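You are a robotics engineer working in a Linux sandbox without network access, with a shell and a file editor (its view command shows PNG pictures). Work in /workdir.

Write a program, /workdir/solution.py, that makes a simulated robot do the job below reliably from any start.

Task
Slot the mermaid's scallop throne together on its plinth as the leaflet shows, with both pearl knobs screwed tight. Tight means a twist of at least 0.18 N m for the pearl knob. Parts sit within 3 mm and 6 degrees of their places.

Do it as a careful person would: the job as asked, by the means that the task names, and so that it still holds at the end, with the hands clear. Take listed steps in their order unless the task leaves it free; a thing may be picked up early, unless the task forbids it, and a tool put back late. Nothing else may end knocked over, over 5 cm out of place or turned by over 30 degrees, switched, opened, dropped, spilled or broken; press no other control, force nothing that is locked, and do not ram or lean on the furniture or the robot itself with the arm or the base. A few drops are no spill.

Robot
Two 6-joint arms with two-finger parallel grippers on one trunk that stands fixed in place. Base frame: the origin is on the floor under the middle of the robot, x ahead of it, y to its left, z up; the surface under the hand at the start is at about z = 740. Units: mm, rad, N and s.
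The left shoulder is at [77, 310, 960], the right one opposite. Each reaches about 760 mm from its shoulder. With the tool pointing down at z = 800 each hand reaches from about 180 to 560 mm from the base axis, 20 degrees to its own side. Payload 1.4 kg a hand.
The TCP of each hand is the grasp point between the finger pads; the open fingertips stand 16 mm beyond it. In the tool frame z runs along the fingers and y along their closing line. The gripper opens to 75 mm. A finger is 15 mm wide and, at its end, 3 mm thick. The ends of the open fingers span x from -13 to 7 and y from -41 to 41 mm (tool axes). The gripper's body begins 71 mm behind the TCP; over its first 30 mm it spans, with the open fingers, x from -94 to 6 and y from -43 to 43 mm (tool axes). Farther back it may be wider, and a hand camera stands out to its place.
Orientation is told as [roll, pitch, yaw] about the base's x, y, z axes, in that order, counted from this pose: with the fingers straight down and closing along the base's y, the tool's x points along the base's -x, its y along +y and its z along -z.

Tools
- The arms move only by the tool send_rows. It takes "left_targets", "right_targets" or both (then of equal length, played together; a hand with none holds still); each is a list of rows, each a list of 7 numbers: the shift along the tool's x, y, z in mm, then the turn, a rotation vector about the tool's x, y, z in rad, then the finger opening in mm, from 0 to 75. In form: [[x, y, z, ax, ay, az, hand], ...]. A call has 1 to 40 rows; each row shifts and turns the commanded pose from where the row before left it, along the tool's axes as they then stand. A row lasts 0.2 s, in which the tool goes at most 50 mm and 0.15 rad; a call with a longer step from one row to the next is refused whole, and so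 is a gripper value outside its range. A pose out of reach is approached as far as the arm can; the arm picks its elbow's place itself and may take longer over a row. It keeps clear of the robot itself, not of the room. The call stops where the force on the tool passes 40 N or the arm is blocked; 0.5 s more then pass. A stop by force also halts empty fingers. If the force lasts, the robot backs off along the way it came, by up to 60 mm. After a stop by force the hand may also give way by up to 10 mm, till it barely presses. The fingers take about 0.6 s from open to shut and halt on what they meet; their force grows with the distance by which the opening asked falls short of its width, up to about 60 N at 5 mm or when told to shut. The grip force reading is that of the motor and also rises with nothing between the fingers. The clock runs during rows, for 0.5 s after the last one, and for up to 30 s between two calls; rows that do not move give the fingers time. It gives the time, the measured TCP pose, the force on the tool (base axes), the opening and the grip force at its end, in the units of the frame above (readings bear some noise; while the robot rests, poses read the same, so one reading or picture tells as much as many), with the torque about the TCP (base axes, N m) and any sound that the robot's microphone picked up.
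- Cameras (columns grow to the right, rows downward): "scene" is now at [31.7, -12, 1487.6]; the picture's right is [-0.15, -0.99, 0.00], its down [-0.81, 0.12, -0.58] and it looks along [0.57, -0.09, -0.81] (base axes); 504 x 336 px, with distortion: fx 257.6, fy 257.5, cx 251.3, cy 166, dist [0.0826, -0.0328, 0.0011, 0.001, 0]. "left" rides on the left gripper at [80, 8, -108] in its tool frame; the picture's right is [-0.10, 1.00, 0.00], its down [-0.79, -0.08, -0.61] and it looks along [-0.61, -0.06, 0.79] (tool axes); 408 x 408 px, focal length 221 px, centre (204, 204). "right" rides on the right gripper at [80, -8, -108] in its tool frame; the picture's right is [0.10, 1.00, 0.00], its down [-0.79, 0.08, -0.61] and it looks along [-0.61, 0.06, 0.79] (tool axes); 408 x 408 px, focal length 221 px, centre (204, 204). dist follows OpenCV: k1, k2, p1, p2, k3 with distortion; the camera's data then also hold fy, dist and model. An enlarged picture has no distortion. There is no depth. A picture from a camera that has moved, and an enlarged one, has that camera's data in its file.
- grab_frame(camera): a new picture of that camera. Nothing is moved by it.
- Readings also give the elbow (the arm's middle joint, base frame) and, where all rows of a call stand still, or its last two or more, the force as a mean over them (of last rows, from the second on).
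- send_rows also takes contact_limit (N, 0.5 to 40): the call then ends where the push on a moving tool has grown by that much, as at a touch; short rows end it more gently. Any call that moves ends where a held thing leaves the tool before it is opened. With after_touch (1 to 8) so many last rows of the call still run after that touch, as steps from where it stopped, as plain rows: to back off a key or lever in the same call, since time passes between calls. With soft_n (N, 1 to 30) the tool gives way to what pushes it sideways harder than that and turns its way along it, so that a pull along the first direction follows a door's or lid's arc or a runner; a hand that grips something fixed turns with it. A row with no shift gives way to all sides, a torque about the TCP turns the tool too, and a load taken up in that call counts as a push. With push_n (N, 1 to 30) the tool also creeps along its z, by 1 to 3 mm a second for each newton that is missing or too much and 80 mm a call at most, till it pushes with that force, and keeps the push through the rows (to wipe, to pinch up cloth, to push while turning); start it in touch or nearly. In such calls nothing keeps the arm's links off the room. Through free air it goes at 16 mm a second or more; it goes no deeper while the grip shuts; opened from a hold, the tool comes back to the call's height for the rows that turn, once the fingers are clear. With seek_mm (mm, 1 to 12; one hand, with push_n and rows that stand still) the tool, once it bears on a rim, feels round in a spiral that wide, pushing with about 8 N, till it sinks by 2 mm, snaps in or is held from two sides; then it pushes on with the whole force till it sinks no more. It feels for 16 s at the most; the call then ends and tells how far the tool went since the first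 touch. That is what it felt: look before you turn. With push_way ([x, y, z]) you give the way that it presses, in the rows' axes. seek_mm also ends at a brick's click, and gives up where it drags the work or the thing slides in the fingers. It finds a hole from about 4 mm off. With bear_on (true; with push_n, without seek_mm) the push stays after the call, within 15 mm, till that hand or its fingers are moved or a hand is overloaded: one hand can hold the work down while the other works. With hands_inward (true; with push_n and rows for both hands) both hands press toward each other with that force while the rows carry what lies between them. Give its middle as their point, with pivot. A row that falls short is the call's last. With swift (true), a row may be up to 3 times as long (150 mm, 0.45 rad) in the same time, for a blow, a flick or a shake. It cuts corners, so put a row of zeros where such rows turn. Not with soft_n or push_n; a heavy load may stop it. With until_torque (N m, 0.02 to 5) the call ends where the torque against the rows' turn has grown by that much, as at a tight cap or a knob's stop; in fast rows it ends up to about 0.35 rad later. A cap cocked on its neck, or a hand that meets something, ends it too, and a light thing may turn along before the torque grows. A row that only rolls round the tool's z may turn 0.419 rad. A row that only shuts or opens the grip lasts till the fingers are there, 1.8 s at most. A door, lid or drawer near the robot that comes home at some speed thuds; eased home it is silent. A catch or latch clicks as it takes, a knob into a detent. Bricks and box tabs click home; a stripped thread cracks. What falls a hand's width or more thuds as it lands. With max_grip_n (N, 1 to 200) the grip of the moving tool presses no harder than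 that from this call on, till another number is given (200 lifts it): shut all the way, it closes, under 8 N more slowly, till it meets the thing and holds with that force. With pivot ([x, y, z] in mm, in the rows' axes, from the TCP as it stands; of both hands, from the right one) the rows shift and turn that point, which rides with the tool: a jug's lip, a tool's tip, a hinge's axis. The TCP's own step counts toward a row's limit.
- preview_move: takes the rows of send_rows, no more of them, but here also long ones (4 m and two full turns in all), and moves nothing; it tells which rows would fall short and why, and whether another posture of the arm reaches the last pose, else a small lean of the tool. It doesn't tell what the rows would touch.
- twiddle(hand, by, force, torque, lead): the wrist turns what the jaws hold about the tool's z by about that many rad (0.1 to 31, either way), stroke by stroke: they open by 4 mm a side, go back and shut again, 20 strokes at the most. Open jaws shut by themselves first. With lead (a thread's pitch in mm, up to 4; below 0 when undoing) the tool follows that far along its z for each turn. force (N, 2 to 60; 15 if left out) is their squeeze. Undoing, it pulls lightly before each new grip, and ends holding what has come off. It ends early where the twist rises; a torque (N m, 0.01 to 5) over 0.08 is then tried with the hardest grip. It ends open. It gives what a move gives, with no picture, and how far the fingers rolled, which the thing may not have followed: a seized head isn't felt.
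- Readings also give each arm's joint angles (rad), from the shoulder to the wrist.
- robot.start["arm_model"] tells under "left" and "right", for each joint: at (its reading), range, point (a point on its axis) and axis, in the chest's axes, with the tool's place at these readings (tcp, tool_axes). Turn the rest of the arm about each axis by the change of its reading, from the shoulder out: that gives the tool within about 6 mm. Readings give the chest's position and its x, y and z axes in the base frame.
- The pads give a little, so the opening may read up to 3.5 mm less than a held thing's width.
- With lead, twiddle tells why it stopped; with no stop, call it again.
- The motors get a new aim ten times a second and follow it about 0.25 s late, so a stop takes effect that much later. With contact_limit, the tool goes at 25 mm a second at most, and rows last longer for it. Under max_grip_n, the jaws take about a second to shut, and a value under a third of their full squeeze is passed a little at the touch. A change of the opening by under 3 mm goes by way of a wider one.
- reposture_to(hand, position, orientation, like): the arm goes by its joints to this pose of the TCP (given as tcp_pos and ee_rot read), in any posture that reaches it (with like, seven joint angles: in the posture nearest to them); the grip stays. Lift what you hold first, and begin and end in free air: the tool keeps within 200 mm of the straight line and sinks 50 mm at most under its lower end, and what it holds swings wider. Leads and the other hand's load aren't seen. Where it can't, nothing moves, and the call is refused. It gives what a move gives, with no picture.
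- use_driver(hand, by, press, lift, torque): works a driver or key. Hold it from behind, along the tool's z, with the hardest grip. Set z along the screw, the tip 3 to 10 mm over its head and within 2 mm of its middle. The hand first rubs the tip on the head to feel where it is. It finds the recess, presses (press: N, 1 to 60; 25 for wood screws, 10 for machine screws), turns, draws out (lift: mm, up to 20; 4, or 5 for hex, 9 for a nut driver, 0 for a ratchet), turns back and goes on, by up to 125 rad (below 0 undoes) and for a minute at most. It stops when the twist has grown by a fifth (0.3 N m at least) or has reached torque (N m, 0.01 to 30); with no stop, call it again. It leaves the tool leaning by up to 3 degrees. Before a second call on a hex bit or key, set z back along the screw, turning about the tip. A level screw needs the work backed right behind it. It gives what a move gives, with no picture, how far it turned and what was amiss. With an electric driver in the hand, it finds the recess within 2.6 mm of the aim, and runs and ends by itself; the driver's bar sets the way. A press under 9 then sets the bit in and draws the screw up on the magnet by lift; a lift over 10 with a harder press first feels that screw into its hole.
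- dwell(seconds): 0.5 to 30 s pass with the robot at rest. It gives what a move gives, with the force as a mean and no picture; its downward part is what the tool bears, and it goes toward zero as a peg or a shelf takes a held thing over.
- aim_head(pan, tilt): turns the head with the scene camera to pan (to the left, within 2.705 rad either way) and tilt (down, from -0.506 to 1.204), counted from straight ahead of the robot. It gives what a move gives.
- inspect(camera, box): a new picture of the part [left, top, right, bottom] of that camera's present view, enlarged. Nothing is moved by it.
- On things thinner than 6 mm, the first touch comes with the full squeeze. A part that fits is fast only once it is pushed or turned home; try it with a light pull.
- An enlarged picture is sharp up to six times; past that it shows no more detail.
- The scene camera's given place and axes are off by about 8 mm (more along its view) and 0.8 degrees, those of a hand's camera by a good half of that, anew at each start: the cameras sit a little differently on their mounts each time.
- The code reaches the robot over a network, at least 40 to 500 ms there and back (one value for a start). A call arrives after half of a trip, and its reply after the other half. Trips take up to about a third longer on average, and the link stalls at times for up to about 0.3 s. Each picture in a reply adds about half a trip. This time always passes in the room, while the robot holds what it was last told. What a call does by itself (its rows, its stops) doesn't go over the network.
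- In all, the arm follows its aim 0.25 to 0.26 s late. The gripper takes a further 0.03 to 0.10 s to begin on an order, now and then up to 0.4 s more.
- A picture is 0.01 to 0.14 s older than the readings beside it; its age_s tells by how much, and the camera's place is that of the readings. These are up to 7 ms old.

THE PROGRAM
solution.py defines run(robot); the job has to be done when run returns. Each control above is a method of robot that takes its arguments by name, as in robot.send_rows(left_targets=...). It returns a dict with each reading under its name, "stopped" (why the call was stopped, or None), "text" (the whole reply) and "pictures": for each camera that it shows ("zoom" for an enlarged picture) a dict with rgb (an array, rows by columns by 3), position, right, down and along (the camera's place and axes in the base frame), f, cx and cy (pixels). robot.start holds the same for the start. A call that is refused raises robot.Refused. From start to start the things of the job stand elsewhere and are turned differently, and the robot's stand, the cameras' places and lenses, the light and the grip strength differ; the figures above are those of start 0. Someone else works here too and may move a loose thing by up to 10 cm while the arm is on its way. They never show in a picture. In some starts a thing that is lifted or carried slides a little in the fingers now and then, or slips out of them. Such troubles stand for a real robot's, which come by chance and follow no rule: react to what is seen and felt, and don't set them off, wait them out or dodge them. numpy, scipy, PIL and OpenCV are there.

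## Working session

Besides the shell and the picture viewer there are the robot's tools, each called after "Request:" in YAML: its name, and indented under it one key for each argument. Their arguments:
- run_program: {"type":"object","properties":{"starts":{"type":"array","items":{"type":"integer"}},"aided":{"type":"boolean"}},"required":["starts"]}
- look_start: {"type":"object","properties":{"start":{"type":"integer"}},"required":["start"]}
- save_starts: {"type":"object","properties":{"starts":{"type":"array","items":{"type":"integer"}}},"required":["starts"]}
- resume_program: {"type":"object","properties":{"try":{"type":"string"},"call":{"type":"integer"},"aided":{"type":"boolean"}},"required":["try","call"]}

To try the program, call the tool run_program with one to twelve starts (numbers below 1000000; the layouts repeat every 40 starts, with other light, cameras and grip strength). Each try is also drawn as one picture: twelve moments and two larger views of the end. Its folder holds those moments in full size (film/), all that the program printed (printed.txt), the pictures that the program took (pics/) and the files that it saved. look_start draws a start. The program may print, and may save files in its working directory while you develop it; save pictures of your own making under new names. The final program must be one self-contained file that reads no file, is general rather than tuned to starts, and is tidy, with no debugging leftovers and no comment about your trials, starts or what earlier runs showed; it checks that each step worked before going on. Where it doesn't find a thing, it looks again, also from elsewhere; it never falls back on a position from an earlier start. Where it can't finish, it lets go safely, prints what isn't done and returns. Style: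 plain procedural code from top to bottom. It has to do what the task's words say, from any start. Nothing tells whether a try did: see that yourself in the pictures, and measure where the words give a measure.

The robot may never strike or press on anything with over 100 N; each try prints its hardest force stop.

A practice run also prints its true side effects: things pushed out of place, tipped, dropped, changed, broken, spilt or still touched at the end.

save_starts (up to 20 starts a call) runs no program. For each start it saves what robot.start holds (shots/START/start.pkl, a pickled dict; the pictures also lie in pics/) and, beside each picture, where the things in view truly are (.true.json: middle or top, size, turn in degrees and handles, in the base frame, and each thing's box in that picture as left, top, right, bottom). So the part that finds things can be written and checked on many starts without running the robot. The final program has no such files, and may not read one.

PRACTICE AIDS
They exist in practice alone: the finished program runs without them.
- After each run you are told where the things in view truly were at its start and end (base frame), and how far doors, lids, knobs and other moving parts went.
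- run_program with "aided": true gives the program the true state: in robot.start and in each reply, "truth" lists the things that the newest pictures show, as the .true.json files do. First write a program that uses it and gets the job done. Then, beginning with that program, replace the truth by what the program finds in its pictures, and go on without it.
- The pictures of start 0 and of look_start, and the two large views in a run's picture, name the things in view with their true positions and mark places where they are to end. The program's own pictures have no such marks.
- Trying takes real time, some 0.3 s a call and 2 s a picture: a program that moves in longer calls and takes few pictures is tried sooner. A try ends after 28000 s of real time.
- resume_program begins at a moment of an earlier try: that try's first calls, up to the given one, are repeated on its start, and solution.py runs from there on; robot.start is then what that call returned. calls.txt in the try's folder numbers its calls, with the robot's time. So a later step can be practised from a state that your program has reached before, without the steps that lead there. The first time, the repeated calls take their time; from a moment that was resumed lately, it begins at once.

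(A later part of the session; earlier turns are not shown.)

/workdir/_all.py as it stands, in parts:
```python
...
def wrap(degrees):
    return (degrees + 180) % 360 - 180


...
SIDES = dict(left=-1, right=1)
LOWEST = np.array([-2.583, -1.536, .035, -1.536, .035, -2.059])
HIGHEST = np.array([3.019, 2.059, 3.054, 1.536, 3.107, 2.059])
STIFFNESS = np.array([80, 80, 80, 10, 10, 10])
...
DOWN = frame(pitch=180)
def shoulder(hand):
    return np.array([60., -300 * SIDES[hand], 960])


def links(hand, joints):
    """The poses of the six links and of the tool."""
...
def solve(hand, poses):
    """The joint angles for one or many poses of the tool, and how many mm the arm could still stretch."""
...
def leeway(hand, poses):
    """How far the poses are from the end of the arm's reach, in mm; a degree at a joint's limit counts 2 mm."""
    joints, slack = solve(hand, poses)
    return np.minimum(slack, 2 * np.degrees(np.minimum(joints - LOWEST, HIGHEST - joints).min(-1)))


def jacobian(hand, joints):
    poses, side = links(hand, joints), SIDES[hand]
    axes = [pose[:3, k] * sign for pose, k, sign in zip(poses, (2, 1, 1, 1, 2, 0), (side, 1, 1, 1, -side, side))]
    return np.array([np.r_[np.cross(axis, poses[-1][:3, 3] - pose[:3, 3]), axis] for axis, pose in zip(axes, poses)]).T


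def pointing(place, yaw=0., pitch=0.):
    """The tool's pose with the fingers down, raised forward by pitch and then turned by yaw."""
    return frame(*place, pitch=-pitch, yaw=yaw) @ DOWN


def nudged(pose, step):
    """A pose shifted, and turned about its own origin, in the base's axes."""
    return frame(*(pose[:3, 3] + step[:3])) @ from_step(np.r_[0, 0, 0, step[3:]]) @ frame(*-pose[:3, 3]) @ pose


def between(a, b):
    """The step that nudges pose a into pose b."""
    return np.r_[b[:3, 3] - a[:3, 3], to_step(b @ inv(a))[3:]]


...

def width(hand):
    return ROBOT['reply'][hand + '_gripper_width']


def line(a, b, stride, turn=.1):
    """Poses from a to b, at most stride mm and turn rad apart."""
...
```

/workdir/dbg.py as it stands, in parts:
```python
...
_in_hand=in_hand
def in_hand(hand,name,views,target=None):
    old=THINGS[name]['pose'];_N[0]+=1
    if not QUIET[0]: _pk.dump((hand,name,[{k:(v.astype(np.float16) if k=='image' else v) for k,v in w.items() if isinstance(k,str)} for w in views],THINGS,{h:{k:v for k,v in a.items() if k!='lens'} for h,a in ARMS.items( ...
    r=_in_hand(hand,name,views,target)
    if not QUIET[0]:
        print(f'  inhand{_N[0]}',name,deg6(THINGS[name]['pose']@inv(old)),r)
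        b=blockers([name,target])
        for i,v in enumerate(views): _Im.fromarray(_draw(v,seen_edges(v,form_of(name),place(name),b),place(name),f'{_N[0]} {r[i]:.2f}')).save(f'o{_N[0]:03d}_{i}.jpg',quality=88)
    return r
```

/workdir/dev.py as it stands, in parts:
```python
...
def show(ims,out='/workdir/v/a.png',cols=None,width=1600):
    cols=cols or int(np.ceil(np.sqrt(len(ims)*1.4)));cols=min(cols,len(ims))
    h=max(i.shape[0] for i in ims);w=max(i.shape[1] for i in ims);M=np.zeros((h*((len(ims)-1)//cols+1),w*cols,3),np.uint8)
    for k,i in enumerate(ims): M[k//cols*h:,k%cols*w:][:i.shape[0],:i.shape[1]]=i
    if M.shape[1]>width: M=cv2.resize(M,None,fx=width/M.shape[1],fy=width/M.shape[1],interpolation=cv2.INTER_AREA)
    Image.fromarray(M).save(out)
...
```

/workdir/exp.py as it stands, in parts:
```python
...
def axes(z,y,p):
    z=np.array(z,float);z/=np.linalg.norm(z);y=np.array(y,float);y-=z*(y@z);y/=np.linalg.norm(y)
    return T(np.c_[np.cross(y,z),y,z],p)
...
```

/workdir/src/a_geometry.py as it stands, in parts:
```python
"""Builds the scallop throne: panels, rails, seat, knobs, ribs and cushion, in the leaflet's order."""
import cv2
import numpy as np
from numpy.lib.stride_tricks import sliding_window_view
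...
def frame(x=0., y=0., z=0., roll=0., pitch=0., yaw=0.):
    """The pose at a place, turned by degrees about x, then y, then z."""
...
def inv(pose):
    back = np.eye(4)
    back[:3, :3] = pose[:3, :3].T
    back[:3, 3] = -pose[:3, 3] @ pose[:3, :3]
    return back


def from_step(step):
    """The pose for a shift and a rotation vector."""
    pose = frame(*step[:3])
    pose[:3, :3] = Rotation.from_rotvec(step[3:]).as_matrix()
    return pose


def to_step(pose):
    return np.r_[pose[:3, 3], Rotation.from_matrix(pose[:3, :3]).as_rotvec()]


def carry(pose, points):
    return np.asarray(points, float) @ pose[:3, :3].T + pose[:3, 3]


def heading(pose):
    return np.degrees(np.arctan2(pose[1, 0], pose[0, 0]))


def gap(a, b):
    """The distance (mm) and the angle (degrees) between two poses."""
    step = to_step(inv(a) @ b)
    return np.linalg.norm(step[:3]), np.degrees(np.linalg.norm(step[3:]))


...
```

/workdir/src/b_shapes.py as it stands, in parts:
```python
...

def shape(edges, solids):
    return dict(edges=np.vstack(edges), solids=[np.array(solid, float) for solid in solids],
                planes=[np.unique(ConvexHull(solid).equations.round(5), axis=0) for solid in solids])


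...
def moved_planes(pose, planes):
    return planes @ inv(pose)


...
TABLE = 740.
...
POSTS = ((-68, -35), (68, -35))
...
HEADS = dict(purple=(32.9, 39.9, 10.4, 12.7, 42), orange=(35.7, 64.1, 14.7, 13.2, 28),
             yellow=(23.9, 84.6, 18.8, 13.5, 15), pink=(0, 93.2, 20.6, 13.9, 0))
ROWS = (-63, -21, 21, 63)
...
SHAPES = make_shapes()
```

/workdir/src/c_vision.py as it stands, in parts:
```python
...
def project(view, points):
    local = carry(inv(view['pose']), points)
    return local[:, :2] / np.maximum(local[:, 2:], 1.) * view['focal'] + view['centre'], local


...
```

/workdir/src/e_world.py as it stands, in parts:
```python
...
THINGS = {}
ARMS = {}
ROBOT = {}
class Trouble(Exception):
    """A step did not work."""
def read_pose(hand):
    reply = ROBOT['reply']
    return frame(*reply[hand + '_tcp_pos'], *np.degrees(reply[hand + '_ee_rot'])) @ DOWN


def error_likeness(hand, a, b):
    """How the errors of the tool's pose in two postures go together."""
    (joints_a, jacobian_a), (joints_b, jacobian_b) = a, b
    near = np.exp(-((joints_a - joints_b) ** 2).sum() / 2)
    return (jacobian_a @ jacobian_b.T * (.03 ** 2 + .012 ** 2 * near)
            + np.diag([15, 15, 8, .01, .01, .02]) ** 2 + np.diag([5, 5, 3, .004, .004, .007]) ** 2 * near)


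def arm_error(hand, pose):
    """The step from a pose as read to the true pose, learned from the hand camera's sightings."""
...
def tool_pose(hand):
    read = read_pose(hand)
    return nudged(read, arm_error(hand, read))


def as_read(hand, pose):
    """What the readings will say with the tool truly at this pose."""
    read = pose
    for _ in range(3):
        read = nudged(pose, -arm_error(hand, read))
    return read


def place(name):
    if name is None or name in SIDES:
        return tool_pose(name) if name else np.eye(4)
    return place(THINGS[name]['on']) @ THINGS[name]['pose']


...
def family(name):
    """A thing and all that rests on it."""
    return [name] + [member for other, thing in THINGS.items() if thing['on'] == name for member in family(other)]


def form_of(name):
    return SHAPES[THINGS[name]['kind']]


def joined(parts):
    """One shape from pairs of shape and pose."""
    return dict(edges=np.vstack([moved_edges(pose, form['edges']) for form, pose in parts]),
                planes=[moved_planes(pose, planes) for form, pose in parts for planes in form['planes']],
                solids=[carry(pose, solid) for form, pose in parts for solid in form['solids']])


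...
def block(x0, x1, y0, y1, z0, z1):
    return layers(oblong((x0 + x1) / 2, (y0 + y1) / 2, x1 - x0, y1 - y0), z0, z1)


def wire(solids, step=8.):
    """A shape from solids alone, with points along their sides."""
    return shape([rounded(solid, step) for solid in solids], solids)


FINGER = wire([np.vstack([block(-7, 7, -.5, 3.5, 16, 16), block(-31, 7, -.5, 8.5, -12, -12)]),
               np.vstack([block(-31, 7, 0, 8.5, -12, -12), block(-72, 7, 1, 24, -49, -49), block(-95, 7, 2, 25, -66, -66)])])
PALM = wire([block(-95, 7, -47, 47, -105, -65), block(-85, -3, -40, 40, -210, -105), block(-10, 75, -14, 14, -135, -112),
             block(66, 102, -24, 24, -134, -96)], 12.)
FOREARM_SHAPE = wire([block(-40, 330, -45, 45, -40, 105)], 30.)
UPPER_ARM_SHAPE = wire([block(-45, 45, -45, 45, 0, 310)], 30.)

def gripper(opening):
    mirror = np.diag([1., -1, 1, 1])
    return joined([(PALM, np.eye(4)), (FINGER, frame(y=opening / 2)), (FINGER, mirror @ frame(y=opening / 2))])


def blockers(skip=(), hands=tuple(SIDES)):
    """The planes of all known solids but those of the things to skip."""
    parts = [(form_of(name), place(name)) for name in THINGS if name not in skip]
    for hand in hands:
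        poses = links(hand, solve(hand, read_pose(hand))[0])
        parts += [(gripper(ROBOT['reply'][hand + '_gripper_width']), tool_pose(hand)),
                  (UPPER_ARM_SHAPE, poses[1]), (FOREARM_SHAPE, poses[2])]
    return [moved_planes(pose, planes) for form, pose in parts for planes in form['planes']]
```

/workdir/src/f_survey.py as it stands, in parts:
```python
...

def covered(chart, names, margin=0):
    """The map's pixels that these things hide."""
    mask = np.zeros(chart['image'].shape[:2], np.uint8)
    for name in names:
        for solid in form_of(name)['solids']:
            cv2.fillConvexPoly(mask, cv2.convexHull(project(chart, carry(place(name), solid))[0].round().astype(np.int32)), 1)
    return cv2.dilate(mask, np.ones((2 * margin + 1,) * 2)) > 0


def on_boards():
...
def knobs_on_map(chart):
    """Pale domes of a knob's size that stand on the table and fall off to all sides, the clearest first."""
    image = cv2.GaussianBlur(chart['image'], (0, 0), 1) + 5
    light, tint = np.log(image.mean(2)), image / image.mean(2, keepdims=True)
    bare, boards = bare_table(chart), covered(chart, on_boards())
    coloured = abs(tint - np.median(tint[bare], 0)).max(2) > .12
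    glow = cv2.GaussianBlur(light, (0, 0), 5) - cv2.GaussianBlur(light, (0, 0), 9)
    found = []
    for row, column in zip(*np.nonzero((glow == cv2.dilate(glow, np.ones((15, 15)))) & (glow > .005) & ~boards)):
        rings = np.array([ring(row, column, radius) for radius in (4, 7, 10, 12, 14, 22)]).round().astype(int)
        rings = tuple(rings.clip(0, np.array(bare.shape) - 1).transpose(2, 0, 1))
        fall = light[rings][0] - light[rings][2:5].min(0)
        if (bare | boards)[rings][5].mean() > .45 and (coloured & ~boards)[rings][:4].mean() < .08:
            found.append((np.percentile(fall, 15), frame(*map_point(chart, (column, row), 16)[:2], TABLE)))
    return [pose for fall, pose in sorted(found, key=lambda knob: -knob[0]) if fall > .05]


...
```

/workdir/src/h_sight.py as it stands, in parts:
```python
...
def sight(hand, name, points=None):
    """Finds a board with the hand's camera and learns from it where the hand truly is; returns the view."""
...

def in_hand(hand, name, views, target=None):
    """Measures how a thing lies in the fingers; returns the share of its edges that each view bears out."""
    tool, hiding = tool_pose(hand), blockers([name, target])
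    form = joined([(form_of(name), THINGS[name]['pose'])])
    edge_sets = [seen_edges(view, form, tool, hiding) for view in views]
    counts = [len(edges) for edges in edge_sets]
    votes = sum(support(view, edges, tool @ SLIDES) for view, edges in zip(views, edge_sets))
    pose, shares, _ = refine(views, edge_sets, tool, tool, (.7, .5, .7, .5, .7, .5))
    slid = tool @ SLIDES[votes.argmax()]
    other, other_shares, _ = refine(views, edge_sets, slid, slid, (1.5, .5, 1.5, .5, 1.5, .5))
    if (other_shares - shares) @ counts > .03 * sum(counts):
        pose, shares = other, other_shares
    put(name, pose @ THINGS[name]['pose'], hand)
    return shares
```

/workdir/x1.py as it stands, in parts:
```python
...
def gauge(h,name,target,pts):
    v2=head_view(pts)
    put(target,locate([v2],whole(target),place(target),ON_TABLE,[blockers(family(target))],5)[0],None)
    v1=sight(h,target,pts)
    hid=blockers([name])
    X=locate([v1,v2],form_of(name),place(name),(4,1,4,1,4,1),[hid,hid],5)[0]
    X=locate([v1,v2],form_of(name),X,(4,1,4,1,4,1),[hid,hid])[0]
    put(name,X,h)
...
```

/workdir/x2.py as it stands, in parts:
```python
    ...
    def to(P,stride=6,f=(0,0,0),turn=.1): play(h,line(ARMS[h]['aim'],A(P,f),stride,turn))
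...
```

View /workdir/v/a.png

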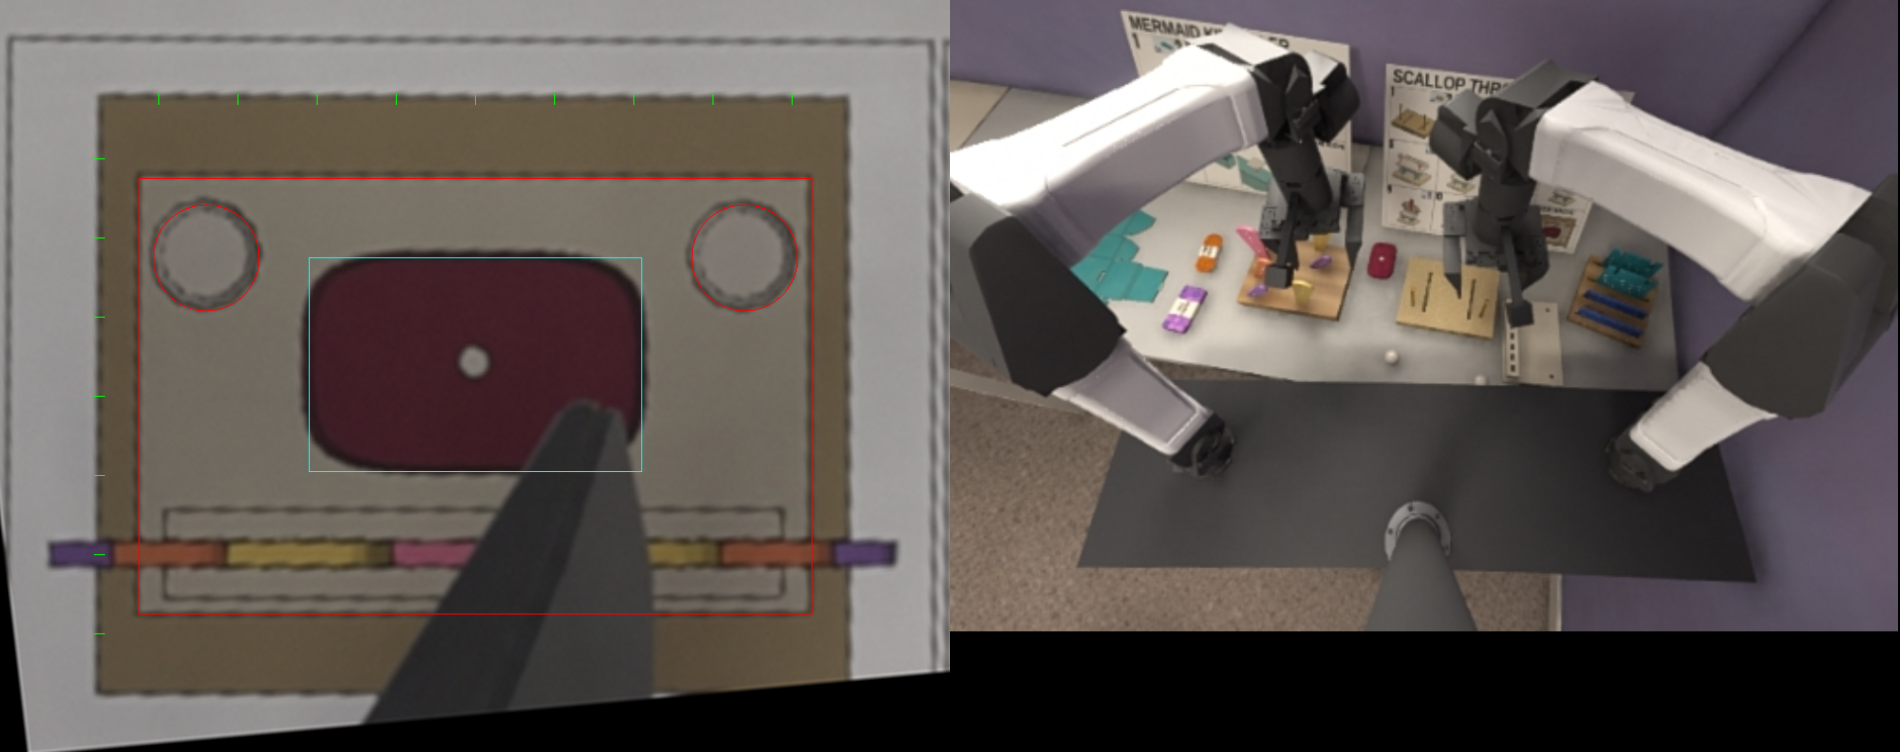

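```bash
cd /workdir; python3 - <<'E'
s=open('src/b_shapes.py').read()
s=s.replace('''def shape(edges, solids):
    return dict(edges=np.vstack(edges), solids=[np.array(solid, float) for solid in solids],
                planes=[np.unique(ConvexHull(solid).equations.round(5), axis=0) for solid in solids])
''','''def bounds(solid):
    """The planes of a convex solid's faces and of the box round it."""
    box = np.vstack([np.c_[np.eye(3), -solid.max(0)], np.c_[-np.eye(3), solid.min(0)]])
    return np.unique(np.vstack([ConvexHull(solid).equations, box]).round(5), axis=0)


def shape(edges, solids):
    return dict(edges=np.vstack(edges), solids=solids, planes=[bounds(solid) for solid in solids])
''')
open('src/b_shapes.py','w').write(s)

s=open('src/c_vision.py').read()
open('src/c_vision.py','w').write(s)

s=open('src/e_world.py').read()
i=s.index('def blockers')
s=s[:i]+'''@lru_cache
def claw(opening):
    """The gripper as it may bump into things, with the gap between its fingers filled."""
    return joined([(PALM, np.eye(4)),
                   (wire([np.vstack([carry(frame(y=opening / 2), solid) * (1, side, 1) for side in (-1, 1)])
                          for solid in FINGER['solids']]), np.eye(4))])


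def arm_parts(hand):
    poses = links(hand, solve(hand, read_pose(hand))[0])
    return [(gripper(width(hand)), tool_pose(hand)), (UPPER_ARM_SHAPE, poses[1]), (FOREARM_SHAPE, poses[2])]


def blockers(skip=()):
    """The planes of all known solids but those of the things to skip."""
    parts = [(form_of(name), place(name)) for name in THINGS if name not in skip]
    parts += arm_parts('left') + arm_parts('right') + [(DECK, np.eye(4))]
    return [moved_planes(pose, planes) for form, pose in parts for planes in form['planes']]


def obstacle(form, pose):
    points = carry(pose, np.vstack([form['edges'][::2, :3], *form['solids']]))
    return points, [moved_planes(pose, planes) for planes in form['planes']], points.min(0), points.max(0)


def obstacles(skip=()):
    return [obstacle(DECK, np.eye(4))] + [obstacle(form_of(name), place(name)) for name in THINGS if name not in skip]


def outside(points, solids):
    return min((planes[:, :3] @ points.T + planes[:, 3:]).max(0).min() for planes in solids)


def clearance(form, pose, room, most=40.):
    """How far a shape at a pose is from the obstacles, up to most mm."""
    points, planes, low, high = obstacle(form, pose)
    for other_points, other_planes, other_low, other_high in room:
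        if (other_low < high + most).all() and (other_high > low - most).all():
            most = min(most, outside(points, other_planes), outside(other_points, planes))
    return most


def over_table(form, pose):
    return carry(pose, np.vstack(form['solids']))[:, 2].min() - TABLE


def reach(hand, poses):
    """The arm's leeway at many true poses that lie near each other."""
    poses = np.array(poses)
    error = arm_error(hand, poses.reshape(-1, 4, 4)[poses.size // 32])
    read = from_step(np.r_[0, 0, 0, -error[3:]]) @ poses
    read[..., :3, 3] = poses[..., :3, 3] - error[:3]
    return leeway(hand, read)
'''
s=s.replace("block(-85, -3, -40, 40, -210, -105)","block(-85, -3, -40, 40, -250, -105)")
s=s.replace("UPPER_ARM_SHAPE = wire","DECK = wire([block(-100, 175, -400, 400, 790, 855)], 20.)\nUPPER_ARM_SHAPE = wire")
s=s.replace('''def error_likeness(hand, a, b):''','''def width(hand):
    return ROBOT['reply'][hand + '_gripper_width']


def error_likeness(a, b):''').replace("error_likeness(hand, ","error_likeness(")
open('src/e_world.py','w').write(s)
s=open('src/a_geometry.py').read()
s=s.replace("import cv2\n","from functools import lru_cache\nfrom itertools import product\n\nimport cv2\n")
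open('src/a_geometry.py','w').write(s)

s=open('src/f_survey.py').read()
s=s.replace('''def covered(chart, names, margin=0):
    """The map's pixels that these things hide."""
    mask = np.zeros(chart['image'].shape[:2], np.uint8)
    for name in names:
        for solid in form_of(name)['solids']:
            cv2.fillConvexPoly(mask, cv2.convexHull(project(chart, carry(place(name), solid))[0].round().astype(np.int32)), 1)
''','''def covered(chart, names, margin=0):
    """The map's pixels that these things and the grippers hide."""
    mask = np.zeros(chart['image'].shape[:2], np.uint8)
    for form, pose in [(form_of(name), place(name)) for name in names] + [arm_parts(hand)[0] for hand in ARMS]:
        for solid in form['solids']:
            pixels, local = project(chart, carry(pose, solid))
            if local[:, 2].min() > 20:
                cv2.fillConvexPoly(mask, cv2.convexHull(pixels.round().astype(np.int32)), 1)
''')
s=s.replace('''        if (bare | boards)[rings][5].mean() > .45 and (coloured & ~boards)[rings][:4].mean() < .08:
''','''        beside = light[rings][5][bare[rings][5]]
        if (len(beside) > 3 and (bare | boards)[rings][5].mean() > .45 and (coloured & ~boards)[rings][:4].mean() < .08
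                and light[rings][0].mean() > np.median(beside) - .06):
''')
open('src/f_survey.py','w').write(s)
s=open('src/h_sight.py').read()
s=s.replace("def in_hand(hand, name, views, target=None):","def in_hand(hand, name, views):").replace("blockers([name, target])","blockers([name])")
open('src/h_sight.py','w').write(s)
s=open('dbg.py').read()
s=s.replace("def in_hand(hand,name,views,target=None):","def in_hand(hand,name,views):").replace("_in_hand(hand,name,views,target)","_in_hand(hand,name,views)").replace("b=blockers([name,target])","b=blockers([name])")
open('dbg.py','w').write(s)
E
cat > src/g_motion.py <<'E'


# ---------------------------------------------------------------- moving the arms
# An arm's aim is the pose, as read, that it was last told to take.

UP = np.array([0, 0, 1.])


def act(control, **arguments):
    ROBOT['reply'] = getattr(ROBOT['controls'], control)(**arguments)
    return ROBOT['reply']


def line(a, b, stride, least=1):
    """Poses from a to b, at most stride mm apart."""
    step = between(a, b)
    count = max(least, int(max(np.linalg.norm(step[:3]) / stride, np.linalg.norm(step[3:]) / .1)) + 1)
    return [nudged(a, step * (k + 1) / count) for k in range(count)]


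def play(hand, aims, **options):
    """Leads an arm's aim through these poses, one a row; tells whether it ran to the end."""
    arm = ARMS[hand]
    rows = [[*to_step(inv(a) @ b).tolist(), float(arm['opening'])] for a, b in zip([arm['aim']] + aims, aims)]
    for first in range(0, len(rows), 40):
        if act('send_rows', **{hand + '_targets': rows[first:first + 40]}, **options)['stopped']:
            arm['aim'] = read_pose(hand)
            return False
    arm['aim'] = aims[-1]
    return True


def grip(hand, opening):
    ARMS[hand]['opening'] = opening
    play(hand, [ARMS[hand]['aim']] * 2)


def lag(hand):
    """The step from the tool to its aim, which in free air is the joints' sag and friction."""
    return between(read_pose(hand), ARMS[hand]['aim'])


def glide(hand, pose, stride=15.):
    """Moves the tool straight to a true pose, with the lag that it has."""
    return play(hand, line(ARMS[hand]['aim'], nudged(as_read(hand, pose), lag(hand)), stride))


def shift(hand, step, stride=15.):
    """Moves the aim by a step in the base's axes."""
    aim = ARMS[hand]['aim']
    return play(hand, line(aim, nudged(aim, np.r_[step, np.zeros(6 - len(step))]), stride))


def settle(hand, pose, within=1.5, tries=3):
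    """Makes up for the joints' sag and friction till the tool rests at a true pose."""
    for _ in range(tries):
        miss = between(tool_pose(hand), pose)
        if np.linalg.norm(miss * (1, 1, .6, 50, 50, 50)) < within:
            break
        shift(hand, .8 * miss)


def relax(hand):
    """Takes the load off the joints."""
    play(hand, line(ARMS[hand]['aim'], read_pose(hand), 15))


def pressing(hand, aim, force, point):
    """The aim that makes the soft joints press with this force (N) at a point, while the tool stays where it is."""
    joints = solve(hand, aim)[0]
    wrench = np.r_[force, np.cross(point - aim[:3, 3], force)] / 1000
    return links(hand, joints + jacobian(hand, joints).T @ wrench / STIFFNESS)[-1]


def swing(hand, start, end, arc):
    """Poses by the joints from start to end, the shoulder raised by arc rad on the way."""
    a, b = solve(hand, np.array([start, end]))[0]
    count = 3
    while True:
        times = np.linspace(0, 1, count + 1)
        eased = times - .8 * np.sin(2 * np.pi * times) / (2 * np.pi)
        joints = a + np.outer(eased, b - a) + np.outer(np.sin(np.pi * times), arc * np.array([0, -1, -.3, .7, 0, 0]))
        poses = [start] + [links(hand, angles)[-1] for angles in joints[1:-1].clip(LOWEST + .02, HIGHEST - .02)] + [end]
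        longest = (np.max([gap(*pair) for pair in zip(poses, poses[1:])], 0) / (48, 8.3)).max()
        if longest < 1:
            return poses[1:]
        count = int(count * longest) + 1


def outward(hand, point):
    ray = (point - shoulder(hand)) * (1, 1, 0)
    return ray / np.linalg.norm(ray)


def load(hand):
    """The shape of the gripper and what it holds."""
    return joined([(claw(round(max(width(hand), ARMS[hand]['opening']))), np.eye(4))]
                  + [(form_of(name), THINGS[name]['pose']) for name in family(hand)[1:]])


def travel(hand, pose):
    """Takes the tool to a true pose by the shortest way that is clear."""
    form, room, ends = load(hand), obstacles(family(hand)), (ARMS[hand]['aim'], as_read(hand, pose))

    def room_at(aim):
        true = nudged(aim, arm_error(hand, aim))
        return min(clearance(form, true, room), over_table(form, true))

    exits = []
    for end in ends:
        least, across = min(room_at(end) - 2, 12), np.cross(outward(hand, end[:3, 3]), UP)
        ways = [(0, [], end)]
        for rise in (40, 80, 120):
            for lean in (0, .15, .3):
                top = nudged(end, np.r_[rise * UP, lean * across])
                way = line(end, top, 20)
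                if leeway(hand, np.array(way)).min() > 5 and min(map(room_at, way)) > least:
                    ways.append((rise, way, top))
                    break
        exits.append(ways)
    best = None
    choices = sorted(product(*exits, (0, .15, .3, .5)), key=lambda choice: choice[0][0] + choice[1][0] + 400 * choice[2])
    for (_, way_out, start), (_, way_in, end), arc in choices:
        middle, spare = swing(hand, start, end, arc), 0.
        floors = [(aim, room_at(aim) - 2) for aim in (start, end)]
        for aim in middle[:-1]:
            spare = min(spare, room_at(aim) - min(30, *[floor + .25 * gap(aim, near)[0] for near, floor in floors]))
            if best and spare <= best[0]:
                break
        else:
            best = spare, way_out + middle + way_in[-2::-1] + [ends[1]] * bool(way_in)
            if spare == 0:
                break
    if best[0] < -22 or leeway(hand, ends[1]) < 0:
        raise Trouble(f'the {hand} arm has no clear way')
    if not play(hand, best[1]):
        raise Trouble(f'the {hand} arm was stopped on its way')


def park(hand):
    """Takes an arm out of the way and out of the head camera's sight."""
    pose = pointing((260, -390 * SIDES[hand], 1130), 0, 35)
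    if gap(tool_pose(hand), pose)[0] > 60:
        travel(hand, pose)


def other(hand):
    return 'left' if hand == 'right' else 'right'
E
cat > src/i_plan.py <<'E'


# ---------------------------------------------------------------- how things are held and where they go

PAD = 8.
RIBS = (('purple 1', 3), ('purple 2', -3), ('orange 1', 2), ('orange 2', -2), ('yellow 1', 1), ('yellow 2', -1), ('pink 1', 0))
IN_PLATE_RACK = {name: frame(0, y, 8) for name, y in zip(('rail 1', 'rail 2', 'panel 1', 'panel 2'), ROWS)}
IN_RIB_RACK = {name: frame(x, y, 22.3, pitch=2 * (name != 'pink 1')) for name, x, y in (
    ('purple 1', -75, -63), ('orange 1', -75, -21), ('pink 1', -75, 21), ('orange 2', -75, 63),
    ('yellow 1', 25, -63), ('purple 2', 25, 21), ('yellow 2', 25, 63))}
KNOBS = ('knob 1', 'knob 2')

# The places on the plinth; a part fits each of its places in any of the ways listed.
PLACES = {'panel 1': [frame(-45, 0, 10, yaw=yaw) for yaw in (90, -90)],
          'panel 2': [frame(45, 0, 10, yaw=yaw) for yaw in (90, -90)],
          'rail 1': [frame(0, 28, 50, yaw=yaw) for yaw in (0, 180)],
          'rail 2': [frame(0, -28, 50, yaw=yaw) for yaw in (0, 180)],
          'seat': [frame(z=80)],
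          'cushion': [frame(0, -8, 87, yaw=yaw) for yaw in (0, 180)],
          **{name: [frame(*post, 87, yaw=yaw) for yaw in range(0, 360, 20)] for name, post in zip(KNOBS, POSTS)},
          **{name: [frame(21 * k, 40, 103, yaw=yaw) for yaw, fits in ((0, k >= 0), (180, k <= 0)) if fits] for name, k in RIBS}}


def pinches(x, y, z, tilts, yaws=(0, 180)):
    """Poses of the tool with the middle of its pads at a point."""
    return [frame(x, y, z, pitch=tilt, yaw=yaw) @ DOWN @ frame(z=-PAD) for tilt in tilts for yaw in yaws]


def tilt_of(pose):
    return np.degrees(np.arccos(np.clip(-np.array(pose)[..., 2, 2], -1, 1)))


GRIPS = dict(panel=pinches(0, 0, 59, range(-30, 31, 10)), rail=pinches(0, 0, 21, range(-30, 31, 10)),
             seat=pinches(0, 40, 18, range(-20, 21, 10)), knob=pinches(0, 0, 11.5, (0,), range(0, 360, 15)),
             cushion=pinches(0, 0, 11, (0, -15)),
             **{colour: pinches(x + 2 * np.sin(np.radians(lean)), 0, z + 2, range(-35, 36, 5))
                for colour, (x, z, _, _, lean) in HEADS.items()})
FAR_GRIPS = dict(knob=GRIPS['knob'] + pinches(0, 0, 13, (-15, -25, -35), range(0, 360, 15)),
                 cushion=[grip for x in (0, -22, 22) for grip in pinches(x, 0, 12, (0, -15, -25, -32, -40))])
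POST_GRIPS = pinches(*POSTS[0], 56, (0, -15, -25, -35), range(0, 360, 15))
RACK_GRIPS = [IN_RIB_RACK['yellow 1'] @ grip for grip in pinches(11, 0, 40, (-15, 0, 15))]
THICKNESS = dict(seat=22, knob=26, cushion=54)
OPENINGS = dict(seat=44, knob=48, cushion=75)


def kind_of(name):
    return THINGS[name]['kind']


def open_for(name):
    return OPENINGS.get(kind_of(name), 20)


def jaws_room(pose, opening, room):
    """How clear the gripper is at a pose and on its way down to it."""
    form = claw(round(opening))
    return min(over_table(form, pose) + 3, *[clearance(form, frame(z=rise) @ pose, room, 8.) for rise in (0, 20, 45)])


def best_grip(name, hands, grips, goals=(), start=None, room=None):
    """The merit, hand, grip and goal that give the most reach and room at a thing's place and at one of its goals."""
    start, room = place(name) if start is None else start, room or obstacles([name])
    grips, options = np.array(grips), []
    for hand in hands:
        near = reach(hand, frame(z=20) @ start @ grips)
        for goal in list(goals) or [None]:
            far = near if goal is None else np.minimum(near, reach(hand, frame(z=30) @ goal @ grips))
            options += [(min(spare, 35) + .02 * spare - .25 * tilt_of(grip), hand, grip, goal)
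                        for spare, grip in zip(far, grips) if spare > 6]
    best = None
    for merit, hand, grip, goal in sorted(options, key=lambda option: -option[0]):
        if best and merit < best[0]:
            break
        gaps = [jaws_room(start @ grip, open_for(name), room)]
        if goal is not None and gaps[0] > 1:
            gaps.append(jaws_room(goal @ grip, THICKNESS.get(kind_of(name), 6) + 6, room))
        merit -= 3 * sum(6 - min(room_left, 6) for room_left in gaps)
        if min(gaps) > 1 and (not best or merit > best[0]):
            best = merit, hand, grip, goal
    return best


# ---------------------------------------------------------------- where to build

def footprint(name, poses):
    """Points round the foot of a thing at each of the poses."""
    edges = form_of(name)['edges']
    points = edges[edges[:, 2] < .1][::2, :3]
    return points @ np.swapaxes(np.array(poses)[..., :2, :3], -1, -2) + np.array(poses)[..., None, :2, 3]


def beyond_table(points):
    return (points @ ROBOT['table'][:, :2].T + ROBOT['table'][:, 2]).max((-1, -2))


def slide_path(start, goal, handle, count):
    """A board's poses as its handle goes straight from start to goal."""
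    return [pose @ frame(*-handle) for pose in line(start @ frame(*handle), goal @ frame(*handle), 1e6, count)]


def path_is_clear(name, goal, handle, room):
    least = min(clearance(form_of(name), place(name), room, 15.) - 4, 10)
    gaps = [clearance(form_of(name), pose, room, 15.) for pose in slide_path(place(name), goal, handle, 6)]
    return min(gaps) >= least and gaps[-1] > min(least + 10, 12)


def rack_options():
    """Places that the rib rack can be drawn to, its present one first."""
    start, room = place('rib rack'), obstacles(family('rib rack') + family('plinth') + ['cushion', *KNOBS])
    goals = [start @ frame(yaw=bearing) @ frame(y=-distance) @ frame(yaw=-bearing)
             for distance in range(30, 151, 15) for bearing in (-24, -12, 0, 12)]
    return [start] + [goal for goal in goals if beyond_table(footprint('rib rack', goal)) < 15
                      and path_is_clear('rib rack', goal, np.zeros(3), room)]


def ease(hand, poses, grips):
    """How comfortable each grip is on a thing at each of the poses."""
    spare = reach(hand, np.array(poses)[:, None] @ np.array(grips))
    return np.minimum(spare, 40) - .25 * tilt_of(grips)


def merits(plinths, racks, names):
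    """For each pair of places of the plinth and the rib rack, the comfort of the hardest step."""
    plinths, racks = np.array(plinths), np.array(racks)
    worst = np.full((len(plinths), len(racks)), 40.)
    for name in names:
        grips = [grip for grip in GRIPS[kind_of(name)] if tilt_of(grip) < 31]
        hands = ['left'] if name in IN_RIB_RACK else ['right'] if name in IN_PLATE_RACK or name == 'seat' else SIDES
        goals = PLACES[name][:1 if name in KNOBS else 2]
        by_hand = []
        for hand in hands:
            there = np.max([ease(hand, frame(z=30) @ plinths @ goal, grips) for goal in goals], 0)
            if name in IN_RIB_RACK:
                here = ease(hand, frame(z=20) @ racks @ IN_RIB_RACK[name], grips)
            else:
                here = ease(hand, [frame(z=20) @ place(name)], grips) + (99 if len(hands) > 1 else 10)
            by_hand.append(np.minimum(there[:, None], here[None]).max(2))
        worst = np.minimum(worst, np.max(by_hand, 0))
    return worst


def plan_places():
    """Where to draw the plinth and the rib rack, so that both arms reach all that they have to."""
    start, racks = place('plinth'), rack_options()
    plinths = np.array([start] + [frame(x, y, TABLE, yaw=yaw) for x in range(290, 500, 12) for y in range(-130, 70, 12)
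                                  for yaw in range(-100, -40, 10)])
    plinths = plinths[beyond_table(footprint('plinth', plinths)) < 12]
    score = merits(plinths, racks, PLACES)
    score -= np.array([.03 * gap(start, pose)[0] + .08 * gap(start, pose)[1] for pose in plinths])[:, None]
    score -= np.array([.05 * gap(racks[0], pose)[0] + 4 * (pose is not racks[0]) for pose in racks])
    corners = footprint('plinth', plinths)
    for k, rack in enumerate(racks):
        apart = (abs((corners - rack[:2, 3]) @ rack[:2, :2]) - (100, 80)).max(2).min(1)
        score[:, k] -= 2 * np.maximum(25 - apart, 0) + 99 * (apart < 10)
    room = obstacles(family('plinth') + ['cushion', *KNOBS])
    for k in np.argsort(-score.max(1))[:300]:
        if path_is_clear('plinth', plinths[k], np.r_[POSTS[0], 0], room):
            return plinths[k], racks[score[k].argmax()]
    raise Trouble('there is no room to build')
E
cat > m16.py <<'E'
from dev import *
import dev,time,lay,m12
W=pickle.load(open('worlds.pkl','rb'))
def world(s):
    T,S,tb=W[s];THINGS.clear();THINGS.update({k:dict(v) for k,v in T.items()})
    for k in S:
        if 'clutter' in k: SHAPES[k]=wire(S[k]['solids'],15.)
    ROBOT['table']=tb
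    for h in SIDES: ARMS[h]=dict(sightings=[],opening=75)
if __name__=='__main__':
  ims=[]
  for s in range(10):
    world(s);t=time.time();P,R=plan_places()
    print(s,P[:2,3],heading(P),'rack',R[:2,3]-place('rib rack')[:2,3],round(time.time()-t,1),[(n,round(merits([P],[R],[n])[0,0])) for n in PLACES if merits([P],[R],[n])[0,0]<30])
    L=dict(plinth=place('plinth'),seat=place('seat'),ribs=place('rib rack'),rack=place('plate rack'),cushion=place('cushion'),knobs=[place(k) for k in KNOBS])
    ims.append(m12.top(L,[('plinth',P,(255,0,0)),('rib rack',R,(0,0,255))],str(s)))
  show(ims,cols=4,width=2000)
E
python3 m16.py
```

```text
0 [410.   2.] -50.0 rack [-63.09  40.56] 1.7 [('rail 1', 27), ('seat', 8), ('purple 1', 11), ('orange 1', 18), ('orange 2', 28), ('yellow 2', 14)]
1 [374. -10.] -70.0 rack [-56.13  21.21] 1.3 [('seat', 29), ('purple 1', 20), ('orange 1', 25), ('yellow 2', 22)]
2 [422. -82.] -100.0 rack [-111.68   43.89] 0.6 [('seat', -7), ('purple 1', -22), ('purple 2', 15), ('orange 1', -19), ('orange 2', 4), ('yellow 1', -12), ('yellow 2', -24), ('pink 1', -2)]
3 [302. -10.] -59.99999999999999 rack [0. 0.] 1.8 [('purple 1', 27), ('yellow 2', 28)]
4 [398.   2.] -59.99999999999999 rack [-75.74  48.61] 1.0 [('seat', 27), ('purple 1', 15), ('orange 1', 20), ('yellow 2', 22)]
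5 [458. -34.] -100.0 rack [-76.   48.2] 1.7 [('seat', -15), ('cushion', 22), ('knob 1', 20), ('purple 1', -19), ('purple 2', 15), ('orange 1', -21), ('orange 2', 6), ('yellow 1', -19), ('yellow 2', -20), ('pink 1', -14)]
6 [350. -34.] -50.0 rack [-83.56  33.44] 1.9 [('yellow 2', 29)]
7 [374. -22.] -50.0 rack [-59.91  -3.23] 1.7 [('purple 1', 24), ('orange 1', 29), ('yellow 2', 25)]
8 [ 374. -130.] -100.0 rack [-19.02  23.2 ] 1.6 [('seat', 7), ('purple 1', -35), ('purple 2', 7), ('orange 1', -32), ('orange 2', -16), ('yellow 1', -26), ('yellow 2', -31), ('pink 1', -17)]
9 [362. -22.] -80.0 rack [-41.97  16.24] 1.4 [('panel 2', 14), ('seat', 14), ('purple 1', 15), ('orange 1', 19), ('orange 2', 25), ('yellow 2', 14)]
```

```bash
cd /workdir; python3 - <<'E'
s=open('src/i_plan.py').read()
s=s.replace('''    return [pose @ frame(*-handle) for pose in line(start @ frame(*handle), goal @ frame(*handle), 1e6, count)]
''','''    a, b, turn = carry(start, handle), carry(goal, handle), wrap(heading(goal) - heading(start))
    return [frame(*a + (b - a) * share, yaw=heading(start) + turn * share ** 1.5) @ frame(*-handle)
            for share in np.arange(1, count + 1) / count]
''')
s=s.replace("least = min(clearance(form_of(name), place(name), room, 15.) - 4, 10)","least = min(clearance(form_of(name), place(name), room, 15.) - 6, 8)")
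s=s.replace("return min(gaps) >= least and gaps[-1] > min(least + 10, 12)","return min(gaps) >= least and gaps[-1] > min(least + 8, 10)")
s=s.replace("    room = obstacles(family('plinth') + ['cushion', *KNOBS])\n","    room = obstacles(family('plinth') + ['cushion', *KNOBS])\n    k=score.max(1).argmax();print('   top',plinths[k][:2,3],heading(plinths[k]),score.max(),[round(clearance(form_of('plinth'),p,room)) for p in [start]+slide_path(start,plinths[k],np.r_[POSTS[0],0],6)])\n")
open('src/i_plan.py','w').write(s)
E
python3 m16.py
```

```text
   top [398.   2.] -70.0 -4.573701119500222 [2, 6, 9, 15, 23, 14, 7]
0 [398.   2.] -70.0 rack [-63.09  40.56] 0.9 [('purple 1', 10), ('orange 1', 15), ('orange 2', 28), ('yellow 1', 29), ('yellow 2', 14)]
   top [374.   2.] -70.0 6.239553411304541 [5, 20, 38, 40, 40, 25, 9]
1 [374.   2.] -70.0 rack [-56.13  21.21] 1.1 [('seat', 27), ('purple 1', 21), ('orange 1', 25), ('yellow 2', 22)]
   top [422. -82.] -100.0 -38.92392016613583 [11, 27, 40, 40, 40, 40, 40]
2 [422. -82.] -100.0 rack [-111.68   43.89] 0.5 [('seat', -7), ('purple 1', -22), ('purple 2', 15), ('orange 1', -19), ('orange 2', 4), ('yellow 1', -12), ('yellow 2', -24), ('pink 1', -2)]
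   top [302. -10.] -59.99999999999999 20.119294356095317 [20, 30, 37, 40, 40, 31, 30]
3 [302. -10.] -59.99999999999999 rack [0. 0.] 1.6 [('purple 1', 27), ('yellow 2', 28)]
   top [398.   2.] -59.99999999999999 -0.28651753168284344 [3, 16, 26, 40, 24, 7, 9]
4 [398.   2.] -59.99999999999999 rack [-75.74  48.61] 1.0 [('seat', 27), ('purple 1', 15), ('orange 1', 20), ('yellow 2', 22)]
   top [398.   2.] -80.0 -8.652783087062097 [4, 21, 28, 4, -12, -7, -7]
5 [458. -22.] -100.0 rack [-76.   48.2] 1.1 [('seat', -18), ('cushion', 22), ('knob 1', 13), ('purple 1', -13), ('purple 2', 16), ('orange 1', -15), ('orange 2', 8), ('yellow 1', -14), ('yellow 2', -16), ('pink 1', -16)]
   top [350. -34.] -50.0 11.285379715194107 [12, 21, 40, 40, 39, 18, 24]
6 [350. -34.] -50.0 rack [-83.56  33.44] 1.4 [('yellow 2', 29)]
   top [374. -22.] -50.0 9.020512374275487 [13, 21, 27, 25, 28, 31, 40]
7 [374. -22.] -50.0 rack [-59.91  -3.23] 1.2 [('purple 1', 24), ('orange 1', 29), ('yellow 2', 25)]
   top [338. -94.] -100.0 -42.149261948699 [6, 26, 31, 24, 15, 9, 1]
8 [ 386. -130.] -100.0 rack [-28.52  34.8 ] 1.0 [('seat', 8), ('purple 1', -34), ('purple 2', 10), ('orange 1', -32), ('orange 2', -8), ('yellow 1', -25), ('yellow 2', -25), ('pink 1', -16)]
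   top [362. -22.] -80.0 2.3983236121631233 [30, 31, 33, 34, 40, 40, 40]
9 [362. -22.] -80.0 rack [-41.97  16.24] 1.1 [('panel 2', 14), ('seat', 14), ('purple 1', 15), ('orange 1', 19), ('orange 2', 25), ('yellow 2', 14)]
```

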